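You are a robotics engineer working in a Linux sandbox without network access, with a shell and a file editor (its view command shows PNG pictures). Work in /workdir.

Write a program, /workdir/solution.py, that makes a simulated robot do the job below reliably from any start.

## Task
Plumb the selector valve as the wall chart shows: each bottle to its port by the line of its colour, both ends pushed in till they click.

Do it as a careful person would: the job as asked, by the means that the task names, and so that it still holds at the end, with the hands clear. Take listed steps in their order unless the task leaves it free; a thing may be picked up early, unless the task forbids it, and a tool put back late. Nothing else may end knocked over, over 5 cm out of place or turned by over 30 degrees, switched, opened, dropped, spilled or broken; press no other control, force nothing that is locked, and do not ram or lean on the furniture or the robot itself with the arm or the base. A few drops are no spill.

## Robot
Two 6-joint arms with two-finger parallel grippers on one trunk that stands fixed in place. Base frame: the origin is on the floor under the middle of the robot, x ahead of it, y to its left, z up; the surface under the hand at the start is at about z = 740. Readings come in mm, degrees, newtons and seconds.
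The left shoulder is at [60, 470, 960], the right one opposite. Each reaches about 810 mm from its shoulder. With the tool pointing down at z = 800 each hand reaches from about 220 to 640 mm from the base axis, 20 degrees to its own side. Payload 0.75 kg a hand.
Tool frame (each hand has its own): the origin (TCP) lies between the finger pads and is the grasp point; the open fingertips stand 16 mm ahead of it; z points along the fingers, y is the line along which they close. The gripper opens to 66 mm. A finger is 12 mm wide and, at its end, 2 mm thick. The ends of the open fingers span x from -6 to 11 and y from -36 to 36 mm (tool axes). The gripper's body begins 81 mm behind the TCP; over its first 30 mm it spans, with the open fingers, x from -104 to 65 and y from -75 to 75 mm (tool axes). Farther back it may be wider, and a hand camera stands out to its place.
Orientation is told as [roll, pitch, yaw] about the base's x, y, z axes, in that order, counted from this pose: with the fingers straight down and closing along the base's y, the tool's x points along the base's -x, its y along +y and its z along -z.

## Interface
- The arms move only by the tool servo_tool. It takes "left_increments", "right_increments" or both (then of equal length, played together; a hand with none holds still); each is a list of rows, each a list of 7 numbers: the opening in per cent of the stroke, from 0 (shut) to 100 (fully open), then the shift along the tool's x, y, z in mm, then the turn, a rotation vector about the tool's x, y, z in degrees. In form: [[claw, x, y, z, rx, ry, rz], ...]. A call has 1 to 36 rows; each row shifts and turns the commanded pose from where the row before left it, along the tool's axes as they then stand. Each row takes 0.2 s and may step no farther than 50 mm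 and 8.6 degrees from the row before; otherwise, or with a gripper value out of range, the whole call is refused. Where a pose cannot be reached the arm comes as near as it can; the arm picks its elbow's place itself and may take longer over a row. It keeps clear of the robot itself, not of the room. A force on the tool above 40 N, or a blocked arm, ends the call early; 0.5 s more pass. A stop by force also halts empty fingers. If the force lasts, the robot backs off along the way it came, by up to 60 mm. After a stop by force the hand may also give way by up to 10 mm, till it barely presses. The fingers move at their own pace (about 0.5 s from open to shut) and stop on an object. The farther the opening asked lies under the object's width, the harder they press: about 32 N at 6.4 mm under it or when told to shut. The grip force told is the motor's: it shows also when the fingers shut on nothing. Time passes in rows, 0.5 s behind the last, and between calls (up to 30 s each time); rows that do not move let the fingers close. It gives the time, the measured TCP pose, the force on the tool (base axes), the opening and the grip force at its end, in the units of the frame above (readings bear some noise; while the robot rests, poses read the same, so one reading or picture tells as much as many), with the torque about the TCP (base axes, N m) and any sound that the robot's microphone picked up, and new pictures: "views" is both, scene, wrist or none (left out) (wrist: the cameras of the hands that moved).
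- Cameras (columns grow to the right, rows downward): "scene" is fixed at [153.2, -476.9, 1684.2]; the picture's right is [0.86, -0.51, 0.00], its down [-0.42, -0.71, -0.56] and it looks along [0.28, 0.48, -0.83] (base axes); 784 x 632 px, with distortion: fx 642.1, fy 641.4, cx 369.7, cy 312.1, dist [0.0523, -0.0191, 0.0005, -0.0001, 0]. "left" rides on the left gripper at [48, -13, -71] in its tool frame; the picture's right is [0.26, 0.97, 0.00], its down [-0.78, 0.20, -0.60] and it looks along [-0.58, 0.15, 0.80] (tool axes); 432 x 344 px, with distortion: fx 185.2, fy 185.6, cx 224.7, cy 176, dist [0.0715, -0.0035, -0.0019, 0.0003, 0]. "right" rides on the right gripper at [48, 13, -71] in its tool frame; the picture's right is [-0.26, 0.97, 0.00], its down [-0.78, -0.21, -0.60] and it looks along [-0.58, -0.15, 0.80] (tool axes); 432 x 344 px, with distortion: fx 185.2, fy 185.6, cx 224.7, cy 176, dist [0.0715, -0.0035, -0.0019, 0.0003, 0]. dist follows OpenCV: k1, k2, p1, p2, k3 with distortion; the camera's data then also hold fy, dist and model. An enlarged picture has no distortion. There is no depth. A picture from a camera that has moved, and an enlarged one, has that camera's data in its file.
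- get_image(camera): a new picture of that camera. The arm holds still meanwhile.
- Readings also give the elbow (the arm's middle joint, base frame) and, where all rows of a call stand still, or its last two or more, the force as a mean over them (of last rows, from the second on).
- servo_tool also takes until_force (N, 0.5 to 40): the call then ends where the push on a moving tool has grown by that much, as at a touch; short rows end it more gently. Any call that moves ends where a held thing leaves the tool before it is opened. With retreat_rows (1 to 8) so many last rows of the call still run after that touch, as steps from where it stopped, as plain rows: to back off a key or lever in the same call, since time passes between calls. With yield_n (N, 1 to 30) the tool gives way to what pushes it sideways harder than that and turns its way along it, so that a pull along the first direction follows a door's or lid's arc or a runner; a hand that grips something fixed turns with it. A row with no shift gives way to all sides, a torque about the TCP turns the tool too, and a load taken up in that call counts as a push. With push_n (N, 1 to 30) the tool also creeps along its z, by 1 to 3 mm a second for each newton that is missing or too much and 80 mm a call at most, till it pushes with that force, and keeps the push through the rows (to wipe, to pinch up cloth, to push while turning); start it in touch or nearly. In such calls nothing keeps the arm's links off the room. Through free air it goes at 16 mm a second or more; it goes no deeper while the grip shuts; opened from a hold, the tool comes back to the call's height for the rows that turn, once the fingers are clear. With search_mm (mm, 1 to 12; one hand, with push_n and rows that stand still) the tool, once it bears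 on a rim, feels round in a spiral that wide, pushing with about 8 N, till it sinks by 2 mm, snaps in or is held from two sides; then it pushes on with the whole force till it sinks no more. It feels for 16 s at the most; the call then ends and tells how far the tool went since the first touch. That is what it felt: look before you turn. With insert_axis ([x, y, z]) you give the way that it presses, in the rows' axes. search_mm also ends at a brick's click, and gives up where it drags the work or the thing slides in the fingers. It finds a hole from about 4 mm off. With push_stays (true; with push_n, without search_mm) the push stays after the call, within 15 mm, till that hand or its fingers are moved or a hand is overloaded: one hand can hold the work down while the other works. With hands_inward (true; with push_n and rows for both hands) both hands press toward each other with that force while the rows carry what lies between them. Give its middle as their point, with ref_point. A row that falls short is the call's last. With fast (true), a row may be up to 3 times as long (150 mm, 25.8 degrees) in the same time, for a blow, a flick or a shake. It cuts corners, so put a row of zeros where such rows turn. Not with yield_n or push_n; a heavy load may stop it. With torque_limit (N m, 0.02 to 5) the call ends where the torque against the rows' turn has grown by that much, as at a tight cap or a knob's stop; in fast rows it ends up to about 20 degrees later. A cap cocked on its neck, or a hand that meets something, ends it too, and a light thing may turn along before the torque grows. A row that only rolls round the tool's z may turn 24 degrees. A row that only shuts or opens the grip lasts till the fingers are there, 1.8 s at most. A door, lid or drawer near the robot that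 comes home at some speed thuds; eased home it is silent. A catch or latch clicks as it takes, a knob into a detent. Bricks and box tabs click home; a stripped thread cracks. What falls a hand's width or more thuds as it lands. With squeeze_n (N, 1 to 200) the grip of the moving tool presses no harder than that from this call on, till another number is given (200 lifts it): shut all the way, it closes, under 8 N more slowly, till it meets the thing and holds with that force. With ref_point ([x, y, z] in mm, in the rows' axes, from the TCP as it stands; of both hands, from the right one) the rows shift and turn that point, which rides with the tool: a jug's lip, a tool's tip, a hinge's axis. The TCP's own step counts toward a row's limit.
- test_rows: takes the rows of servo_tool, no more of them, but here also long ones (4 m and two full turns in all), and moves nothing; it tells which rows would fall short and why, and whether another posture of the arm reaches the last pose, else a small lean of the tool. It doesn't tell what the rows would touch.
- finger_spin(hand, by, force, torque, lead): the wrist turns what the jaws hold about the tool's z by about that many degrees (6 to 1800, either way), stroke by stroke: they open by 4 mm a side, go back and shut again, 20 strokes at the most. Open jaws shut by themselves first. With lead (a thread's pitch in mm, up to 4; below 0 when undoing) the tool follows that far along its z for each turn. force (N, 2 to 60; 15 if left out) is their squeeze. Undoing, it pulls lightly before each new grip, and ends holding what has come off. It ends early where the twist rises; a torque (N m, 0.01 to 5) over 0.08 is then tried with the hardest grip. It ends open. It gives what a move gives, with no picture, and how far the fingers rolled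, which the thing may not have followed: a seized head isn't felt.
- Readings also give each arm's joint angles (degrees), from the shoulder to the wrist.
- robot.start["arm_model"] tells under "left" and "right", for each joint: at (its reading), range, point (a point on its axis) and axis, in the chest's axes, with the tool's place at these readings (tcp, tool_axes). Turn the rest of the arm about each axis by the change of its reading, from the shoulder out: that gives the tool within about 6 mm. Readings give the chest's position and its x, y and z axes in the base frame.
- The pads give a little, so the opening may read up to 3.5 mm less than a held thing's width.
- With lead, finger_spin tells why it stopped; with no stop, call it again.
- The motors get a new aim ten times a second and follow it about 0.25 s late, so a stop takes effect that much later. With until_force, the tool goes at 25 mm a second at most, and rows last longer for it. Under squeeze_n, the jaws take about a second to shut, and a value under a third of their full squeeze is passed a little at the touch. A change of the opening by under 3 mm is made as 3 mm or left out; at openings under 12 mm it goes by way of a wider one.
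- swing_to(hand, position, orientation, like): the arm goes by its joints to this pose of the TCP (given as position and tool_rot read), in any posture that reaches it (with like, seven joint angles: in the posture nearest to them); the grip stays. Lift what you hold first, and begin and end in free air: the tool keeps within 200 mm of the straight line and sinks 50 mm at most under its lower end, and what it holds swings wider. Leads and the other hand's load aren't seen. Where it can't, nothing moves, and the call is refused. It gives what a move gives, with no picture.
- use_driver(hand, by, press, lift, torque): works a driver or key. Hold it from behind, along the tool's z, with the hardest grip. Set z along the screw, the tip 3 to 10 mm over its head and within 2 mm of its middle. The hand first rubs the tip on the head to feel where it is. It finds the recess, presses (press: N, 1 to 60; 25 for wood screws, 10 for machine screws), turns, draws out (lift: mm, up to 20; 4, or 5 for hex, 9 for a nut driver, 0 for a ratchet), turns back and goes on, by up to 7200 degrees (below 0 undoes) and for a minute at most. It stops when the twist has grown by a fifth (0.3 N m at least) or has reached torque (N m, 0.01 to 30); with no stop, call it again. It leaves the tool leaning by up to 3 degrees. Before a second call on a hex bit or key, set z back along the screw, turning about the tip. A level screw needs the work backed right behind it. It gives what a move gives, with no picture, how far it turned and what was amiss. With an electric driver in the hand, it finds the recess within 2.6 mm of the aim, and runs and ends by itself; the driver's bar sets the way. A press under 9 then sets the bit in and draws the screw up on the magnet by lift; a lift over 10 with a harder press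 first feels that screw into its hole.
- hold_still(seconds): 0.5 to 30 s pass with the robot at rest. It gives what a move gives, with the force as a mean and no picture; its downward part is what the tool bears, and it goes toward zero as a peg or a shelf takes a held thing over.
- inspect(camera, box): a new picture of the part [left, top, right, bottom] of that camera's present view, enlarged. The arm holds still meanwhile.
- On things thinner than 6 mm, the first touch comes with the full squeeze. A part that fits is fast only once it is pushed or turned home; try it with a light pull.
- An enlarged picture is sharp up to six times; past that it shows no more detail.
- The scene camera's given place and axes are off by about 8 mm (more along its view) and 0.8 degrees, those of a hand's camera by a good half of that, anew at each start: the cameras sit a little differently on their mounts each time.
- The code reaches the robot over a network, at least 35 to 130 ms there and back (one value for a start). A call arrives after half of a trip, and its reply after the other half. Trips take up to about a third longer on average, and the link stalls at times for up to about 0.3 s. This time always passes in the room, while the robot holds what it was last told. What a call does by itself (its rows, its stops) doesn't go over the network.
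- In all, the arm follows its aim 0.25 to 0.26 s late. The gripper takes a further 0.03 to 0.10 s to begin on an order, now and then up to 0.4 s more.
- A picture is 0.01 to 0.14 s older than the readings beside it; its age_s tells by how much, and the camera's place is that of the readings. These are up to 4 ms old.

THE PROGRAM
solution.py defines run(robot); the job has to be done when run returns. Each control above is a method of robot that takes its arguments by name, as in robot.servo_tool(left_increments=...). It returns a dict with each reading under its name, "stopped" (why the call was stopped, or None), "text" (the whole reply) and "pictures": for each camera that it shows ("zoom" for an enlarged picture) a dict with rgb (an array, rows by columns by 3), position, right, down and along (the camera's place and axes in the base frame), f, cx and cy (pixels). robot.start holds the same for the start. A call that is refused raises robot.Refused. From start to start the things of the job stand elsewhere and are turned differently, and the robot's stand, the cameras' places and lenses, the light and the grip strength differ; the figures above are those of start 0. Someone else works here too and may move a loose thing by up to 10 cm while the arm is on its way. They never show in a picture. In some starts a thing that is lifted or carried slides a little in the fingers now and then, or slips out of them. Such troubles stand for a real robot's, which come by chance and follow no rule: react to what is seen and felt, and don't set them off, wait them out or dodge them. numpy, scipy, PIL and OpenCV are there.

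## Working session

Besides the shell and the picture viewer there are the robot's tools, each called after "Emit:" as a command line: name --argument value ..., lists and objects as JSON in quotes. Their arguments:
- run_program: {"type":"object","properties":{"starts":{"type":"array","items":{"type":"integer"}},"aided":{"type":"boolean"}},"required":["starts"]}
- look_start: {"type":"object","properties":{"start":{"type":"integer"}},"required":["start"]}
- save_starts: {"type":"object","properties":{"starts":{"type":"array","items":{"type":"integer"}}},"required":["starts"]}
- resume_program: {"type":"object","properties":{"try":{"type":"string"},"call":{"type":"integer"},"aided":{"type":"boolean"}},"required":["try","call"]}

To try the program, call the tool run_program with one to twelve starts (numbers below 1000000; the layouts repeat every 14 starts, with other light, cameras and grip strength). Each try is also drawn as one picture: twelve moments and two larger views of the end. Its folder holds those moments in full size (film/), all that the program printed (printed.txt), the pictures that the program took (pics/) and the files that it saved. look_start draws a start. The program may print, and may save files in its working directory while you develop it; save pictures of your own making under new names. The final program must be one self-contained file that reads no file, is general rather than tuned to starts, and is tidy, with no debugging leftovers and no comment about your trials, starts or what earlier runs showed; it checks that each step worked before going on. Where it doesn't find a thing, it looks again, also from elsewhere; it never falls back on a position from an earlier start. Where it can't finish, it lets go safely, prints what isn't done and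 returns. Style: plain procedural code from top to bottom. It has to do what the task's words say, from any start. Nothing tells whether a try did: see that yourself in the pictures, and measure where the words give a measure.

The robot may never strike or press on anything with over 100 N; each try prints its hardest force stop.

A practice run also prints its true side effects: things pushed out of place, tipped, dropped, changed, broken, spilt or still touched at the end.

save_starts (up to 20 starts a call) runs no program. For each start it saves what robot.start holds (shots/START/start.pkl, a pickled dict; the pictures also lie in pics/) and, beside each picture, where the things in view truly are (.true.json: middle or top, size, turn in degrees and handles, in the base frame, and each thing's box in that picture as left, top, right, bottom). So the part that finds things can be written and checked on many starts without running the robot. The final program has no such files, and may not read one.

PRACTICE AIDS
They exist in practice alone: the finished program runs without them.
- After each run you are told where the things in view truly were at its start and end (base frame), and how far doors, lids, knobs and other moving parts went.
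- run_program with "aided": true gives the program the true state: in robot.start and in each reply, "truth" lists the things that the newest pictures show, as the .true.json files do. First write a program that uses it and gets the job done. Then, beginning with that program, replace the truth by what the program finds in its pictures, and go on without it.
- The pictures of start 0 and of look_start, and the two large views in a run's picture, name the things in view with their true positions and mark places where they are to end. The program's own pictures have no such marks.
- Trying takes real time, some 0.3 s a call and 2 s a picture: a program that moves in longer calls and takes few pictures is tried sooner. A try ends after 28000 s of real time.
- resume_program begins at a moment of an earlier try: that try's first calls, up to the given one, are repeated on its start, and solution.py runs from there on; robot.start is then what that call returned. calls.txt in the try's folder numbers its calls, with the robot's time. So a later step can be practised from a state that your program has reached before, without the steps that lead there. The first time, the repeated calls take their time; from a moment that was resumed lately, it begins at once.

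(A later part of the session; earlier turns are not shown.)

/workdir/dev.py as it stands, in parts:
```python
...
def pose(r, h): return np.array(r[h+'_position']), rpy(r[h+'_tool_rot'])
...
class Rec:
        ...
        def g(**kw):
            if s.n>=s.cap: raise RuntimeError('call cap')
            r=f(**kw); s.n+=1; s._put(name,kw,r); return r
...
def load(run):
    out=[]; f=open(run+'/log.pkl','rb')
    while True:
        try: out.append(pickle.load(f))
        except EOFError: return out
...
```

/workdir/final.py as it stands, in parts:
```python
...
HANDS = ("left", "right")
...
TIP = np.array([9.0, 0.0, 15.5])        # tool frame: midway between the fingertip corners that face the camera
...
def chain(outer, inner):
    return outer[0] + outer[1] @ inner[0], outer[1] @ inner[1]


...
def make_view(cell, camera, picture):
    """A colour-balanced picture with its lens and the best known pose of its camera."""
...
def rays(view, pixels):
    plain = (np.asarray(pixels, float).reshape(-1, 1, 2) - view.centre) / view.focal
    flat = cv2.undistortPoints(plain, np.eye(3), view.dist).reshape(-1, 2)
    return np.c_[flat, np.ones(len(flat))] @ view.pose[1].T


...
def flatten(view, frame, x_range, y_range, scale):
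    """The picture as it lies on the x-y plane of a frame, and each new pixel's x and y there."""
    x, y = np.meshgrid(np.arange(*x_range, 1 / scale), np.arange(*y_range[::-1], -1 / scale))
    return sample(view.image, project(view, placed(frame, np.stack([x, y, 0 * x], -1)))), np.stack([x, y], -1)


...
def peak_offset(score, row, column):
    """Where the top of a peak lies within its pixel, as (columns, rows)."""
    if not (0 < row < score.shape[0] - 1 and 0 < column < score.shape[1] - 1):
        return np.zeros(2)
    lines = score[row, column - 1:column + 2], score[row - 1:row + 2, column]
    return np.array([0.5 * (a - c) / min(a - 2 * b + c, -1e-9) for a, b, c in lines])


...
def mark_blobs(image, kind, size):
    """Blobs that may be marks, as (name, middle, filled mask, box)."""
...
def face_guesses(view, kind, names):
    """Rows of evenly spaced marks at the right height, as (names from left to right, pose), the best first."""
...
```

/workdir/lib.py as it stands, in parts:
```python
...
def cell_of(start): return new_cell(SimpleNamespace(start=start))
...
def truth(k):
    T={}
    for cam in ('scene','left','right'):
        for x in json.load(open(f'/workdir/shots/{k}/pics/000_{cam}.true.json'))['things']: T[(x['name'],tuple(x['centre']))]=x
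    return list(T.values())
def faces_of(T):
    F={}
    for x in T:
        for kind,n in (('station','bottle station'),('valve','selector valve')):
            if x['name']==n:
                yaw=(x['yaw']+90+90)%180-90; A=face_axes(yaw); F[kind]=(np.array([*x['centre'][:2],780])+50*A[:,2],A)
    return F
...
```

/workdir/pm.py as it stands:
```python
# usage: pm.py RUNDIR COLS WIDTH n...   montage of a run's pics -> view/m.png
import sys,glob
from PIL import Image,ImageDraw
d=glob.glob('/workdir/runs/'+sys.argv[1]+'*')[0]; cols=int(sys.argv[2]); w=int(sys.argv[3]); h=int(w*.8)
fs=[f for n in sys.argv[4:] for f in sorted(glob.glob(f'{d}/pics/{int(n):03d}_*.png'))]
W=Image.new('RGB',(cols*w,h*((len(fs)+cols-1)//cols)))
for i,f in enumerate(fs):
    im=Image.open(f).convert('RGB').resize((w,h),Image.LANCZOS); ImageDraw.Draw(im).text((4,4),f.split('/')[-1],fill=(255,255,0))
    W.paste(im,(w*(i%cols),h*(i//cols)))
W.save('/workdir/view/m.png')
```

```bash
cd /workdir && cat src/d_move.py src/i_job.py
```

```text
# ---------------------------------------------------------------- moving

def steps_needed(start, end, step):
    return int(np.ceil(max(np.linalg.norm(end[0] - start[0]) / step,
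                           np.linalg.norm(turn_vector(end[1] @ start[1].T)) / min(5.5, step / 2), 1)))


def between(start, end, count):
    """Evenly spaced poses that lead straight from one pose to another."""
    rotation = turn_vector(end[1] @ start[1].T)
    return [(start[0] + (end[0] - start[0]) * share, turn(rotation * share) @ start[1])
            for share in np.arange(1, count + 1) / count]


def call(cell, control, **arguments):
    """Use one of the robot's moving controls, and keep what it reads and hears."""
    try:
        reply = getattr(cell.robot, control)(**arguments)
    except cell.robot.Refused as refusal:
        raise Trouble(f"a move was refused: {refusal}")
    for arm in cell.arms.values():
        take_reading(arm, reply)
    cell.heard += str(reply.get("heard") or "")
    if reply.get("heard"): note("   HEARD", reply["heard"])
    return reply


def drive(cell, commands, fast=False):
    """Send commanded poses for one or both hands as rows; gives why they were not all reached, or None."""
    reach = 3 if fast else 1
    for first in range(0, max(map(len, commands.values())), 36):
        rows = {}
        for hand, poses in commands.items():
            arm = cell.arms[hand]
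            rows[hand + "_increments"] = []
            for pose in poses[first:first + 36]:
                shift, axes = chain(inverse(arm.aim), pose)
                step = np.r_[shift, turn_vector(axes)]
                step /= max(np.linalg.norm(step[:3]) / (49 * reach), np.linalg.norm(step[3:]) / (8.5 * reach), 1.0)
                rows[hand + "_increments"].append([arm.claw, *step.tolist()])
                arm.aim = chain(arm.aim, (step[:3], turn(step[3:])))
        reply = call(cell, "servo_tool", **rows, fast=fast)
        if reply["stopped"] or "out of reach" in reply["text"]:
            note("   SHORT", brief(reply["text"]))
            for arm in (cell.arms[hand] for hand in commands):
                arm.aim = forward(arm, arm.angles + play_at(arm, arm.angles).mean(0))[0]
            return reply["stopped"] or "out of reach"
    return None


def lag_of(arm):
    """How far each joint trails its command."""
    commanded = solve(arm, arm.aim, arm.angles)
    return np.zeros(6) if commanded is None else commanded - arm.angles


def play_at(arm, angles):
    """How far the joints trail when turning down and up; the shoulder trails the more the farther it is lowered."""
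    return arm.play - np.outer([0.022, 0.0], [0, angles[1], 0, 0, 0, 0])


def commands_for(arm, poses):
    """Commands that lead the tool through these poses although each joint trails, and the joints' last steps."""
    angles, commands = arm.angles, []
    lag = np.clip(lag_of(arm), *(play_at(arm, angles) + [[-0.6], [0.6]]))
    for pose in poses:
        wanted = solve(arm, pose, angles + arm.errors[:6])
        if wanted is None:
            raise Trouble(f"the {arm.hand} hand cannot reach {np.round(pose[0])}")
        change, angles = wanted - arm.errors[:6] - angles, wanted - arm.errors[:6]
        down, up = play_at(arm, angles)
        needed = np.where(change > 0, np.maximum(lag, up), np.minimum(lag, down))
        lag = lag + np.clip(np.abs(change) * len(poses) / [0.08, 0.12, 0.12, 0.25, 0.25, 0.4], 0, 1) ** 2 * (needed - lag)
        commands.append(forward(arm, angles + lag)[0])
    return commands, change


def move(cell, goals, step=25.0):
    """Move one or both hands straight to their goals, and learn from it how far the joints trail."""
    arms = [cell.arms[hand] for hand in goals]
    count = max(steps_needed(tool_pose(arm), goals[arm.hand], step) for arm in arms)
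    plans = {arm.hand: commands_for(arm, between(tool_pose(arm), goals[arm.hand], count)) for arm in arms}
    hindrance = drive(cell, {hand: commands + 2 * commands[-1:] for hand, (commands, _) in plans.items()})
    if hindrance:
        raise Trouble(f"a move ended early: {hindrance}")
    for arm in arms:
        if miss(tool_pose(arm), goals[arm.hand])[0] > 12: note("   BEHIND", miss(tool_pose(arm), goals[arm.hand]))
        if miss(tool_pose(arm), goals[arm.hand])[0] > 22:
            raise Trouble(f"something holds the {arm.hand} hand back")
        change, surplus = plans[arm.hand][1], lag_of(arm) - play_at(arm, arm.angles)
        learnt = arm.play + 0.25 * surplus * [change < -0.15, change > 0.15]
        arm.play = np.clip(learnt, PLAY - 0.6, PLAY + 0.6)


def swing_to(cell, hand, pose):
    """Go to a pose by the joints, after which the arm's command is known exactly."""
    arm = cell.arms[hand]
    angles = usual_angles(arm, pose)
    angles = angles + play_at(arm, angles).mean(0)
    aim = forward(arm, angles)[0]
    orientation = Rotation.from_matrix(aim[1] @ TOOL_DOWN).as_euler("xyz", degrees=True)
    call(cell, "swing_to", hand=hand, position=aim[0].tolist(), orientation=orientation.tolist(),
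         like=np.insert(angles, 2, 0.0).tolist())
    arm.aim = aim


def miss(pose, goal):
    """How far a pose is from a goal, in mm and in degrees."""
    return np.linalg.norm(goal[0] - pose[0]), np.linalg.norm(turn_vector(goal[1] @ pose[1].T))


def settle(cell, hand, goal, within, step=15.0):
    """Bring a hand to a pose, correcting by its readings."""
    for _ in range(6):
        distance, angle = miss(tool_pose(cell.arms[hand]), goal)
        if distance < within and angle < 0.5 + 0.5 * within:
            return
        move(cell, {hand: goal}, step)


def pressing(arm, pose, force):
    """The command for a pose close by, with each joint wound up by its share of a force on the work."""
    wanted = solve(arm, pose, arm.angles + arm.errors[:6])
    if wanted is None:
        raise Trouble(f"the {arm.hand} hand cannot reach {np.round(pose[0])}")
    wind_up = np.degrees(force @ forward(arm, wanted)[1][:3]) / 1000 / STIFFNESS
    wanted = wanted - arm.errors[:6]
    down, up = play_at(arm, wanted)
    way = np.clip((wanted - arm.angles) / [0.04, 0.04, 0.06, 0.1, 0.1, 0.2], -1, 1)
    return forward(arm, wanted + (up + down) / 2 + way * (up - down) / 2 + wind_up)[0]


def press(cell, hand, pose, force):
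    arm = cell.arms[hand]
    command = pressing(arm, pose, force)
    return drive(cell, {hand: between(arm.aim, command, max(2, steps_needed(arm.aim, command, 15))) + [command]})


def set_claw(cell, hand, claw):
    arm = cell.arms[hand]
    arm.claw = claw
    drive(cell, {hand: [arm.aim] * 4})


def box_distance(points, low, high):
    """How far the nearest of these points is from a box; below zero inside it."""
    beyond = np.maximum(np.subtract(low, points), np.subtract(points, high))
    return (np.linalg.norm(np.maximum(beyond, 0), axis=1) + np.minimum(beyond.max(1), 0)).min()


def clearance(cell, points):
    """How far the nearest of these points is from the station and the valve."""
    return min((box_distance(placed(inverse(face), points), *box) for hand, face in cell.faces.items()
                for box in FACES[FACE_OF[hand]]["boxes"]), default=np.inf)


def room(cell, pose):
    """How far a gripper is from the station, the valve and the robot's own stand."""
    return min(clearance(cell, placed(pose, HULL)), box_distance(placed(pose, BULK), *STAND))


def usual_angles(arm, pose):
    """What the joints read at a pose in the arm's usual posture, or None."""
    angles = solve(arm, pose, [45, 35, 80, 0, 60, 45 + SIDE[arm.hand] * heading(-pose[1][:, 0])])
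    return None if angles is None else angles - arm.errors[:6]


def freedom(arm, pose):
    """How many degrees the joints keep from their limits and from awkward postures; below zero out of reach."""
    angles = usual_angles(arm, pose)
    if angles is None:
        return -90.0
    to_limits = min((angles - arm.limits[:, 0]).min(), (arm.limits[:, 1] - angles).min())
    return min(to_limits, angles[2] - 15, 2 * (angles[4] - 10), angles[5] + 55)


def ease(cell, hand, pose):
    """The lesser of a pose's room in mm and its joints' freedom in degrees."""
    return min(room(cell, pose), freedom(cell.arms[hand], pose))


def route(cell, hand, goal, detour):
    """The stops of a hand's way to a goal with this detour, or None where that way is not clear."""
    start = tool_pose(cell.arms[hand])
    needed = min(20.0, room(cell, start) - 3, room(cell, goal) - 3)
    stops = [(start[0] + detour, start[1]), (goal[0] + detour, goal[1]), goal] if any(detour) else [goal]
    poses = [pose for a, b in zip([start] + stops, stops) for pose in between(a, b, steps_needed(a, b, 20))]
    return stops if all(room(cell, pose) > needed and freedom(cell.arms[hand], pose) > 0 for pose in poses) else None


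def travel(cell, goals, step=25.0):
    """Move one or both hands to their goals, round whatever is in the way."""
    for detour in ((0, 0, 0), (0, 0, 40), (-30, 0, 15), (30, 0, 30), (-60, 0, 30), (0, 0, 90), (-100, 0, 50)):
        routes = [route(cell, hand, goal, detour) for hand, goal in goals.items()]
        if all(routes):
            if any(detour): note("   detour", detour)
            for stops in zip(*routes):
                move(cell, dict(zip(goals, stops)), step)
            return
    raise Trouble(f"there is no clear way for the {' and '.join(goals)} hand")


# ---------------------------------------------------------------- looking

def snap(cell, camera):
    return make_view(cell, camera, cell.robot.get_image(camera=camera)["pictures"][camera])


def zoom(cell, camera, points, margin=8.0):
    """An enlarged view of these points, with so many mm round them."""
    whole = SimpleNamespace(**vars(cell.lenses[camera]))
    if camera in HANDS:
        arm = cell.arms[camera]
        whole.pose = eye_pose(arm, arm.angles, arm.errors)
    pixels = project(whole, points)
    size = np.array(whole.image.shape[1::-1], float)
    pad = margin * pixels_per_mm(whole, np.mean(points, axis=0))
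    low, high = np.clip(pixels.min(0) - pad, 0, size), np.clip(pixels.max(0) + pad, 0, size)
    half = size / 2 * np.clip(((high - low) / size).max(), 1 / 6, 1)
    middle = np.clip((low + high) / 2, half, size - half)
    box = [int(round(value)) for value in (*(middle - half), *(middle + half))]
    return make_view(cell, camera, cell.robot.inspect(camera=camera, box=box)["pictures"]["zoom"])


def new_cell(robot):
    """All that is known of the robot and its work.  tried and seated hold the lines' ends as (hand, colour)."""
    pictures = robot.start["pictures"]
    cell = SimpleNamespace(robot=robot, arms={hand: new_arm(robot.start, hand) for hand in HANDS},
                           white={camera: white_point(picture) for camera, picture in pictures.items()},
                           faces={}, names={"right": [1, 2, 3, 4, 5]}, ports={}, seated=set(), tried=set(),
                           shoved=dict.fromkeys(HANDS, 0.0), heard="")
    cell.lenses = {camera: make_view(cell, camera, picture) for camera, picture in pictures.items()}
    return cell

# ---------------------------------------------------------------- the job

def worked(step, *arguments):
    """Carry out a step and tell whether it worked."""
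    try:
        step(*arguments)
    except (Trouble, ValueError, cv2.error) as trouble:
        print(trouble)
        note("TROUBLE", step.__name__, trouble)
        return False
    return True


def withdraw(cell, hand, colour):
    """Lay down what a hand holds, and take it to its place of rest."""
    arm = cell.arms[hand]
    if arm.held and gripping(arm):
        worked(lay_down, cell, hand, colour)
    if arm.claw < 100:
        worked(let_go, cell, hand)
    arm.claw = 100.0
    worked(travel, cell, {hand: rest_pose(hand)})
    worked(swing_to, cell, hand, rest_pose(hand))


def open_ends(cell, colour):
    return [hand for hand in HANDS if (hand, colour) not in cell.seated]


def holders(cell):
    return [hand for hand in HANDS if cell.arms[hand].held]


def take_line(cell, colour):
    """Take up the open ends of a line, both at once if that can be done."""
    for attempt, hand in product(range(4), open_ends(cell, colour)):
        if hand in holders(cell):
            continue
        note(colour, "pick", hand)
        if attempt >= 2 and holders(cell):
            worked(drag_line, cell, other(hand))
        if not worked(pick_up, cell, hand, colour):
            withdraw(cell, hand, colour)
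    if holders(cell):
        draw_back(cell, holders(cell), 25, 60)
    for hand in holders(cell):
        if not worked(check_hold, cell, hand, colour):
            withdraw(cell, hand, colour)


def plumb(cell, colour):
    """Plug in the open ends of a line.  An end that is lost or will not go in is taken up anew."""
    for _ in range(4):
        if not open_ends(cell, colour) or max(cell.shoved.values()) > MOST_SHOVE:
            return
        worked(take_line, cell, colour)
        if not holders(cell):
            return
        for hand in holders(cell):
            note(colour, "insert", hand)
            if worked(carry, cell, hand, colour):
                worked(plug_in, cell, hand, colour)
            withdraw(cell, hand, colour)


def prepare(cell):
    """Read the chart, and find the station and the valve."""
    for hand in HANDS:
        swing_to(cell, hand, rest_pose(hand))
    cell.ports = read_chart(cell)
    note(cell.ports)
    for hand in HANDS:
        find_fingertips(cell, hand)
        survey(cell, hand)
        note(hand, len(cell.arms[hand].sightings), cell.arms[hand].errors, cell.faces[hand][0], heading(-cell.faces[hand][1][:, 2]))
        travel(cell, {hand: rest_pose(hand)})


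def plumb_all(cell):
    prepare(cell)
    order = far_to_near(cell)
    checkpoint(cell, "ready", order=order)
    for _ in range(3):
        for colour in order:
            plumb(cell, colour)
            checkpoint(cell, colour, order=order)
        for hand in HANDS:
            worked(check_seats, cell, hand, [colour for colour in order if (hand, colour) in cell.tried])
            withdraw(cell, hand, None)
        if len(cell.seated) == 2 * len(HUES):
            return


def run(robot):
    robot = begin(robot)
    cell = new_cell(robot)
    if not worked(plumb_all, cell):
        for hand in HANDS:
            withdraw(cell, hand, None)
    missing = [f"{colour} at the {FACE_OF[hand]}" for colour in HUES for hand in open_ends(cell, colour)]
    print("not done: " + ", ".join(missing) if missing else "all five lines are plugged in at both ends")
    note("END", missing)
```

Emit:
save_starts --starts '[4009,4010]'

```text
shots/4009: start.pkl, pics/000_scene.true.json, pics/000_right.true.json, pics/000_left.true.json
shots/4010: start.pkl, pics/000_scene.true.json, pics/000_right.true.json, pics/000_left.true.json
```

```bash
cd /workdir && cat > t9.py <<'E'
from lib import *
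def pic(run,n,cam):
    p=json.load(open(f'runs/{run}/pics/{n:03d}_{cam}.json')); p['rgb']=cv2.imread(f'runs/{run}/pics/{n:03d}_{cam}.png')[:,:,::-1].copy(); return p
if __name__=='__main__':
    st=pickle.load(open('shots/4009/start.pkl','rb')); cell=cell_of(st); print(cell.white)
    print(faces_of(truth(4009)))
    for n,cam in ((15,'left'),(16,'zoom'),(22,'left'),(23,'zoom')):
        p=pic('054_start4009',n,cam); v=make_view(cell,'left',p)
        bl=[(name,middle,size) for name,middle,_,size in mark_blobs(v.image,'station',7) if max(size)<110]
        print(n,v.pose[0])
        for name,m,size in bl:
            d=rays(v,m)[0]; print('  ',name,m,size,v.pose[0]+d*(804-v.pose[0][2])/d[2] if d[2]<-0.1 else d[2])
        print(face_guesses(v,'station',None))
E
python t9.py; python pm.py 054_start4010 3 600 0 6 9 11 14 16
```

```text
{'scene': array([1.07, 1.01, 0.92], dtype=float32), 'right': array([1.09, 1.01, 0.91], dtype=float32), 'left': array([1.07, 1.01, 0.92], dtype=float32)}
{'valve': (array([ 511.37, -159.91,  780.  ]), array([[-0.12,  0.  , -0.99],
       [-0.99,  0.  ,  0.12],
       [ 0.  ,  1.  ,  0.  ]]))}
15 [249.   67.9 959.8]
   red [273.93 164.95] (np.int32(21), np.int32(13)) [567.05 213.59 804.  ]
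   red [259.02 206.68] (np.int32(17), np.int32(14)) [980.36 349.53 804.  ]
   red [176.71 246.98] (np.int32(106), np.int32(20)) 0.06294193166450285
   yellow [339.13  68.63] (np.int32(31), np.int32(20)) [357.7  169.82 804.  ]
   yellow [252.47 159.62] (np.int32(24), np.int32(14)) [565.17 167.97 804.  ]
   yellow [238.65 203.03] (np.int32(18), np.int32(15)) [986.86 262.61 804.  ]
   yellow [179.35 232.54] (np.int32(104), np.int32(21)) -0.009672732851858767
   green [220.78 152.37] (np.int32(6), np.int32(8)) [565.5  104.53 804.  ]
   green [236.   155.14] (np.int32(8), np.int32(8)) [562.33 133.78 804.  ]
   green [216.72 198.66] (np.int32(14), np.int32(12)) [984.22 168.77 804.  ]
   green [186.23 219.5 ] (np.int32(23), np.int32(14)) -0.07934985785751306
   green [214.57 222.41] (np.int32(21), np.int32(14)) -0.08675825682337485
   blue [374.69  88.81] (np.int32(28), np.int32(17)) [366.23 213.95 804.  ]
   blue [204.94 147.96] (np.int32(25), np.int32(13)) [562.67  73.71 804.  ]
   blue [201.13 204.01] (np.int32(49), np.int32(30)) [1179.38  122.48  804.  ]
   purple [178.63 141.46] (np.int32(26), np.int32(14)) [561.71  25.49 804.  ]
   purple [173.38 190.7 ] (np.int32(28), np.int32(15)) [989.79  -4.9  804.  ]
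   purple [205.33 195.9 ] (np.int32(10), np.int32(11)) [973.52 120.59 804.  ]
[]
16 [249.   67.9 959.8]
   red [320.01 267.9 ] (np.int32(35), np.int32(21)) [567.82 213.9  804.  ]
   red [294.85 335.91] (np.int32(27), np.int32(14)) [947.79 336.76 804.  ]
   yellow [417.4  111.28] (np.int32(32), np.int32(31)) [358.89 167.09 804.  ]
   yellow [283.55 258.89] (np.int32(38), np.int32(23)) [566.38 168.46 804.  ]
   yellow [259.76 332.15] (np.int32(28), np.int32(22)) [980.49 260.57 804.  ]
   green [229.05 245.43] (np.int32(9), np.int32(14)) [564.35 104.17 804.  ]
   green [256.75 251.39] (np.int32(15), np.int32(15)) [563.22 135.72 804.  ]
   green [222.33 325.45] (np.int32(25), np.int32(21)) [986.05 169.44 804.  ]
   blue [202.49 238.92] (np.int32(42), np.int32(23)) [563.53  74.3  804.  ]
   blue [229.14 339.72] (np.int32(17), np.int32(6)) [1163.88  220.57  804.  ]
   purple [158.15 228.06] (np.int32(45), np.int32(23)) [562.22  26.42 804.  ]
   purple [137.92 309.84] (np.int32(84), np.int32(27)) [992.8  -28.29 804.  ]
   purple [203.09 320.74] (np.int32(19), np.int32(19)) [975.08 121.82 804.  ]
   purple [237.32 326.24] (np.int32(6), np.int32(18)) [963.31 201.17 804.  ]
[]
22 [287.6 157.9 990.1]
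   red [282.42 137.41] (np.int32(28), np.int32(12)) [578.51 220.01 804.  ]
   red [272.01 188.58] (np.int32(19), np.int32(16)) [885.82 260.91 804.  ]
   red [204.8 242.2] (np.int32(102), np.int32(21)) 0.01569312108815496
   yellow [255.37 134.2 ] (np.int32(28), np.int32(13)) [576.09 172.62 804.  ]
   yellow [247.31 185.13] (np.int32(19), np.int32(16)) [881.56 179.38 804.  ]
   yellow [207.14 227.69] (np.int32(99), np.int32(20)) -0.05763247464303162
   green [218.5  130.35] (np.int32(6), np.int32(8)) [575.18 106.23 804.  ]
   green [236.04 131.49] (np.int32(10), np.int32(9)) [573.33 138.08 804.  ]
   green [221.92 182.06] (np.int32(17), np.int32(13)) [882.35  93.69 804.  ]
   green [224.01 215.25] (np.int32(50), np.int32(16)) [1708.86   59.21  804.  ]
   blue [253.33   3.18] (np.int32(103), np.int32(9)) [390.65 149.65 804.  ]
   blue [383.26   2.23] (np.int32(36), np.int32(6)) [390.69 245.15 804.  ]
   blue [61.08 94.84] (np.int32(9), np.int32(9)) [ 526.1  -144.17  804.  ]
   blue [ 23.53 107.36] (np.int32(60), np.int32(18)) [ 574.36 -258.86  804.  ]
   blue [201.23 128.04] (np.int32(27), np.int32(11)) [573.44  74.66 804.  ]
   blue [197.27 178.65] (np.int32(18), np.int32(14)) [878.24   9.13 804.  ]
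   blue [224.84 202.21] (np.int32(50), np.int32(17)) [1214.38   88.38  804.  ]
   purple [176.59 124.51] (np.int32(22), np.int32(10)) [570.52  29.66 804.  ]
   purple [172.74 176.71] (np.int32(18), np.int32(15)) [890.78 -80.68 804.  ]
   purple [221.08 189.23] (np.int32(43), np.int32(15)) [975.33  84.72 804.  ]
[]
23 [287.7 157.9 990.2]
   red [244.56 184.44] (np.int32(38), np.int32(16)) [578.63 219.66 804.  ]
   red [230.51 257.83] (np.int32(26), np.int32(22)) [884.92 261.21 804.  ]
   yellow [206.11 180.03] (np.int32(39), np.int32(17)) [577.24 172.64 804.  ]
   yellow [194.78 253.21] (np.int32(26), np.int32(22)) [883.4  179.65 804.  ]
   green [152.49 173.53] (np.int32(8), np.int32(12)) [574.51 105.69 804.  ]
   green [179.26 176.13] (np.int32(14), np.int32(13)) [574.46 139.28 804.  ]
   green [158.19 248.63] (np.int32(23), np.int32(20)) [882.94  94.4  804.  ]
   green [160.7  296.84] (np.int32(73), np.int32(23)) [1721.78   57.48  804.  ]
   blue [376.54   6.33] (np.int32(52), np.int32(14)) [389.01 246.11 804.  ]
   blue [128.61 170.93] (np.int32(38), np.int32(15)) [573.91  75.3  804.  ]
   blue [122.29 244.28] (np.int32(25), np.int32(21)) [883.57   8.53 804.  ]
   purple [ 92.73 166.57] (np.int32(31), np.int32(14)) [572.    29.17 804.  ]
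   purple [ 87.15 240.39] (np.int32(25), np.int32(22)) [887.18 -78.75 804.  ]
   purple [157.17 259.4 ] (np.int32(64), np.int32(20)) [979.55  85.84 804.  ]
   purple [116.15 254.75] (np.int32(6), np.int32(4)) [985.48 -27.94 804.  ]
   purple [196.41 267.12] (np.int32(4), np.int32(5)) [1007.82  192.65  804.  ]
[]
```

View /workdir/view/m.png

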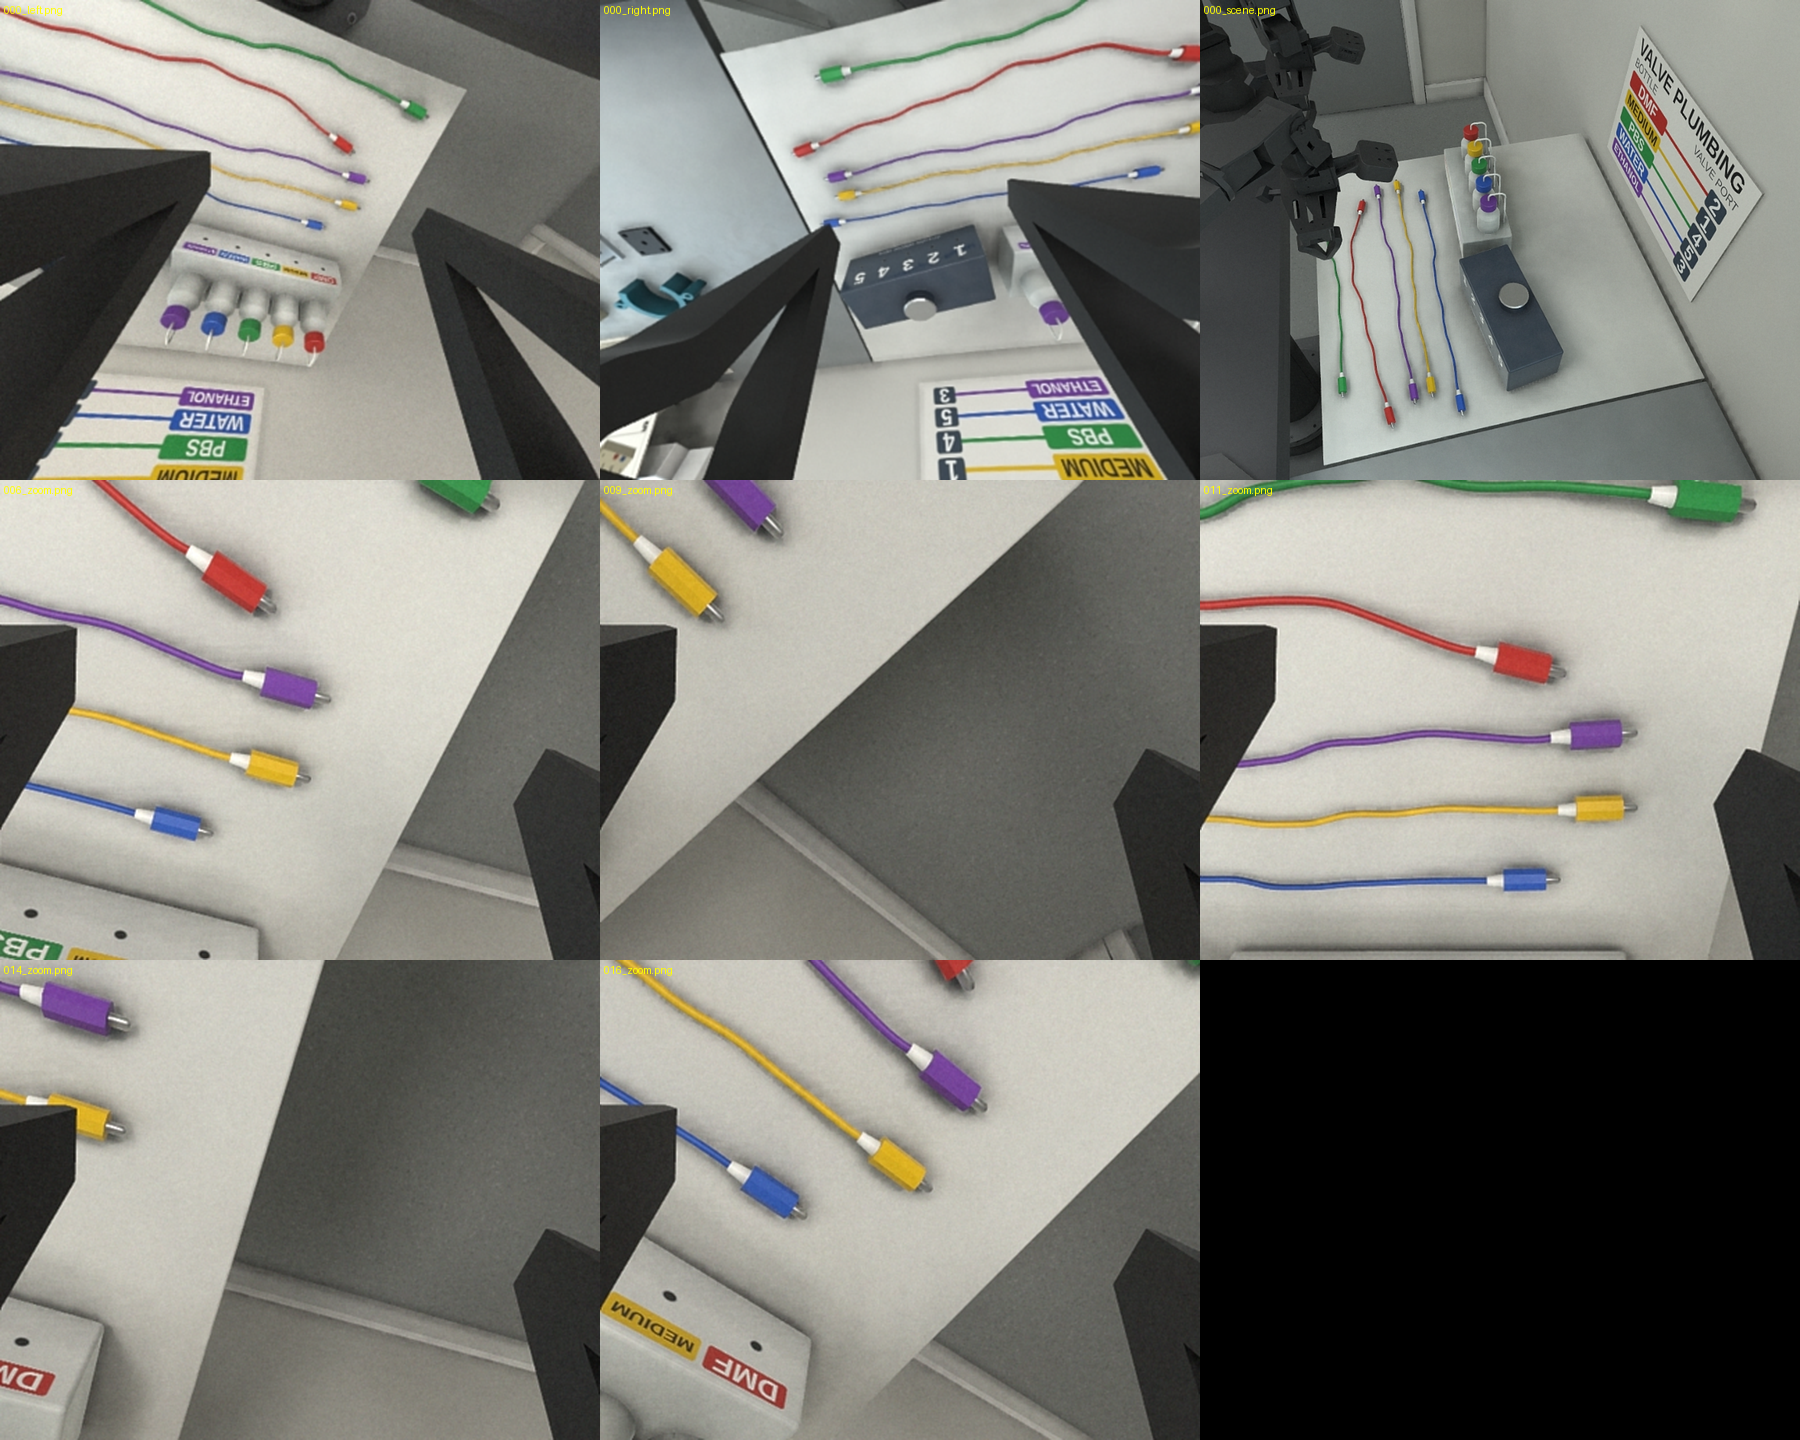

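```bash
cd /workdir && cat > t10.py <<'E'
from t9 import *
def dbg(view,gap):
    scale = 6.0
    plane = chain(view.tool, (TIP, np.eye(3)))
    x, y = np.meshgrid(np.arange(-7, 3, 1 / scale), np.arange(5, -5, -1 / scale))
    corners = [];ims=[];sc=[]
    for side in (-1, 1):
        image, grid = flatten(view, plane, (-19, 15), (side * gap / 2 - 16, side * gap / 2 + 16), scale)
        darkness = 1 - np.clip(image.max(2) + np.ptp(image, axis=2), 0, 0.8 * np.percentile(image.max(2), 85)) / 255
        corner = (side * y > 0) & (x < -0.4 * np.maximum(side * y - 0.5, 0))
        shape = cv2.GaussianBlur(corner.astype(np.float32), (0, 0), 1.2)
        score = cv2.matchTemplate(darkness.astype(np.float32), shape, cv2.TM_CCOEFF_NORMED)
        row, column = np.unravel_index(score.argmax(), score.shape)
        sc.append(score[row,column])
        corners.append(grid[row, column] - [x[0, 0], y[0, 0]] + peak_offset(score, row, column) * [1, -1] / scale)
        im=np.clip(image*1.5,0,255).astype(np.uint8)[:,:,::-1].copy(); cv2.circle(im,(int(column+42),int(row+30)),3,(0,0,255),1); ims.append(im)
        ims.append(cv2.cvtColor(cv2.normalize(darkness,None,0,255,cv2.NORM_MINMAX).astype(np.uint8),cv2.COLOR_GRAY2BGR))
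    apart = corners[1] - corners[0]
    print(np.round(sc,2),corners,apart[0],apart[1]/gap)
    return np.hstack([cv2.resize(i,(204,192)) for i in ims])
if __name__=='__main__':
    st=pickle.load(open('shots/4010/start.pkl','rb')); cell=cell_of(st); print(cell.white)
    out=[]
    for n in (6,9,11,14,16):
        p=pic('054_start4010',n,'zoom'); v=make_view(cell,'left',p); out.append(dbg(v,66.0))
    out.append(dbg(cell.lenses['left'],66.0)); out.append(dbg(cell.lenses['right'],66.0))
    cv2.imwrite('view/m.png',np.vstack(out))
E
python t10.py
```

```text
{'scene': array([1.  , 1.02, 0.98], dtype=float32), 'right': array([1.  , 1.01, 0.99], dtype=float32), 'left': array([1.02, 1.01, 0.96], dtype=float32)}
[0.99 0.97] [array([  5.61, -37.65]), array([ 5.72, 39.75])] 0.1145979215701427 1.1727820728350495
[0.97 0.98] [array([  5.34, -37.67]), array([ 5.46, 39.81])] 0.12608319086333175 1.1739280578819122
[0.98 0.91] [array([  5.63, -37.67]), array([ 5.49, 39.83])] -0.13592646829784005 1.1742460220896975
[0.97 0.98] [array([  5.27, -37.75]), array([ 5.51, 39.83])] 0.24026262139280696 1.1753854927503424
[0.98 0.98] [array([  5.5 , -37.65]), array([ 5.44, 39.74])] -0.0622614884438617 1.1726188917616125
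[0.99 0.98] [array([  5.46, -37.87]), array([ 5.77, 39.61])] 0.3039589573939665 1.1738722550522824
[0.98 0.99] [array([ -3.7 , -32.24]), array([-3.25, 36.2 ])] 0.4516359021266325 1.03706759519198
```

View /workdir/view/m.png

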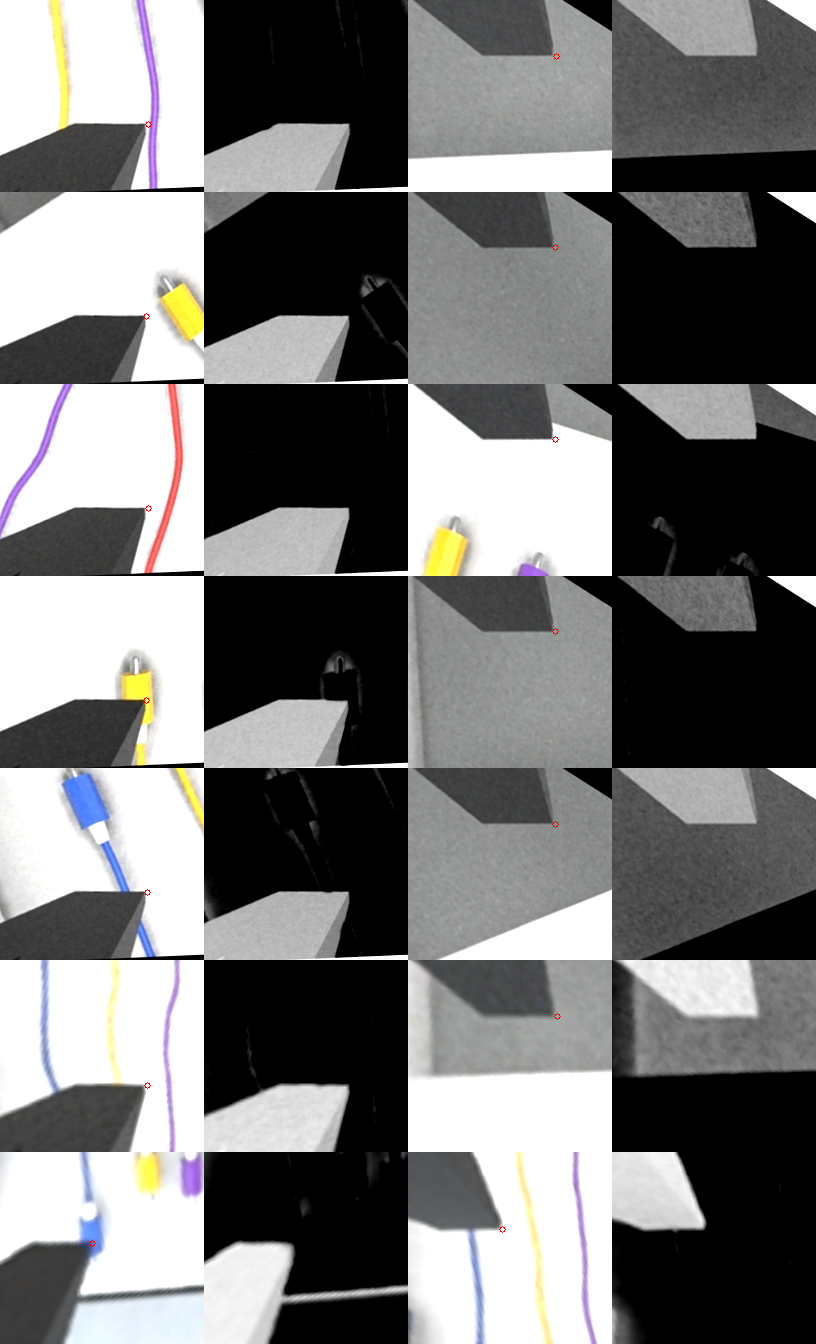

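```bash
cd /workdir && cat scanst.py; ls shots | wc -l; cat > t11.py <<'E'
from lib import *
def corners_of(view,gap):
    scale = 6.0
    plane = chain(view.tool, (TIP, np.eye(3)))
    x, y = np.meshgrid(np.arange(-7, 3, 1 / scale), np.arange(5, -5, -1 / scale))
    corners = [];sc=[]
    for side in (-1, 1):
        image, grid = flatten(view, plane, (-25, 21), (side * gap / 2 - 22, side * gap / 2 + 22), scale)
        darkness = 1 - np.clip(image.max(2) + np.ptp(image, axis=2), 0, 0.8 * np.percentile(image.max(2), 85)) / 255
        corner = (side * y > 0) & (x < -0.4 * np.maximum(side * y - 0.5, 0))
        shape = cv2.GaussianBlur(corner.astype(np.float32), (0, 0), 1.2)
        score = cv2.matchTemplate(darkness.astype(np.float32), shape, cv2.TM_CCOEFF_NORMED)
        row, column = np.unravel_index(score.argmax(), score.shape)
        sc.append(score[row,column])
        corners.append(grid[row, column] - [x[0, 0], y[0, 0]] + peak_offset(score, row, column) * [1, -1] / scale)
    apart = corners[1] - corners[0]
    return min(sc),apart[0],apart[1]/gap,*np.mean(corners,0)
if __name__=='__main__':
    R=[]
    for d in sorted(glob.glob('shots/*')):
        k=int(d.split('/')[1]); st=pickle.load(open(d+'/start.pkl','rb')); cell=cell_of(st)
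        for h in HANDS: R.append([k,h=='left',*corners_of(cell.lenses[h],66.0)])
    R=np.array(R); g=(R[:,2]>0.85)&(np.abs(R[:,3])<3)
    print(len(R),g.sum()); print(R[g,3:].mean(0),R[g,3:].std(0),R[g,3:].min(0),R[g,3:].max(0))
    print(np.sort(R[g,4])[:8],np.sort(R[g,4])[-8:]); print(R[~g])
E
python t11.py
```

```text
import sys; sys.path.insert(0,'/workdir')
from lib import *
from multiprocessing import Pool
def job(k):
    s=pickle.load(open(f'shots/{k}/start.pkl','rb')); cell=cell_of(s); row=[k]
    for h in HANDS:
        a=cell.arms[h]; v=cell.lenses[h]; sh=fingertip_shift(v,a.gap)
        row+=list(a.mount[0]+sh) if sh is not None else [np.nan]*3
        im=s['pictures'][h]['rgb'].astype(np.float32)
        row+=[np.percentile(im.mean(2),75), cell.white[h][0]/cell.white[h][2], (im.min(2)>250).mean()*100]
    b=chart_badges(cell.lenses['scene']); p=chart_ports(b)
    row.append(0 if p is None else 1 if p=={'yellow': 1, 'blue': 5, 'red': 2, 'green': 4, 'purple': 3} else -1)
    return row
with Pool(8) as P: R=np.array(P.map(job,range(int(sys.argv[1]),int(sys.argv[2]))))
np.save('scanst.npy',R)
names='k Lx Ly Lz Lbright Lcast Lsat Rx Ry Rz Rbright Rcast Rsat chart'.split()
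for j,n in enumerate(names[1:-1],1):
    o=[i for i in np.argsort(R[:,j]) if np.isfinite(R[i,j])]
    print(n.ljust(8),'low',[(int(R[i,0]),round(float(R[i,j]),2)) for i in o[:3]],'high',[(int(R[i,0]),round(float(R[i,j]),2)) for i in o[-3:]],'nan',len(R)-len(o))
print('chart',[(int(r[0]),int(r[-1])) for r in R if r[-1]!=1])
116
232 213
[ 0.14  1.    0.64 -0.48] [0.43 0.06 3.53 2.88] [-1.03  0.85 -8.89 -8.54] [ 1.31  1.2  10.7   6.65]
[0.85 0.87 0.87 0.89 0.9  0.9  0.9  0.91] [1.11 1.11 1.12 1.14 1.15 1.17 1.2  1.2 ]
[[ 11.     1.     0.82   0.84   1.     2.38  -1.8 ]
 [  2.     0.     0.83  -0.11   1.04  -3.23  -4.85]
 [202.     1.     0.85  -0.45   1.     2.09   2.52]
 [222.     1.     0.85   0.11   0.92   1.85   2.64]
 [223.     0.     0.76   0.29   1.08   2.39  -1.97]
 [229.     0.     0.79   0.87   1.06  -2.13  -6.91]
 [230.     1.     0.82 -11.83   0.87 -12.08  -3.93]
 [239.     0.     0.74   0.32   0.94  -2.32   4.53]
 [242.     0.     0.83   1.04   1.01  -5.19  -4.54]
 [244.     0.     0.83   0.58   0.98   1.72  -2.29]
 [253.     0.     0.69   1.67   0.87  -3.79   0.94]
 [265.     1.     0.79   0.93   0.91   5.48  -5.13]
 [269.     0.     0.76   0.06   1.07   8.46  -4.42]
 [279.     0.     0.85   0.2    1.15   4.63  -5.2 ]
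 [287.     1.     0.92   4.05   0.87  -7.63   2.55]
 [292.     1.     0.85   0.53   1.04  -3.64   6.79]
 [295.     0.     0.75   0.38   0.99  -3.06  -1.72]
 [  6.     1.     0.82  -0.38   1.1   -2.77  -2.87]
 [  8.     0.     0.84   0.96   1.03  -1.23  -1.22]]
```

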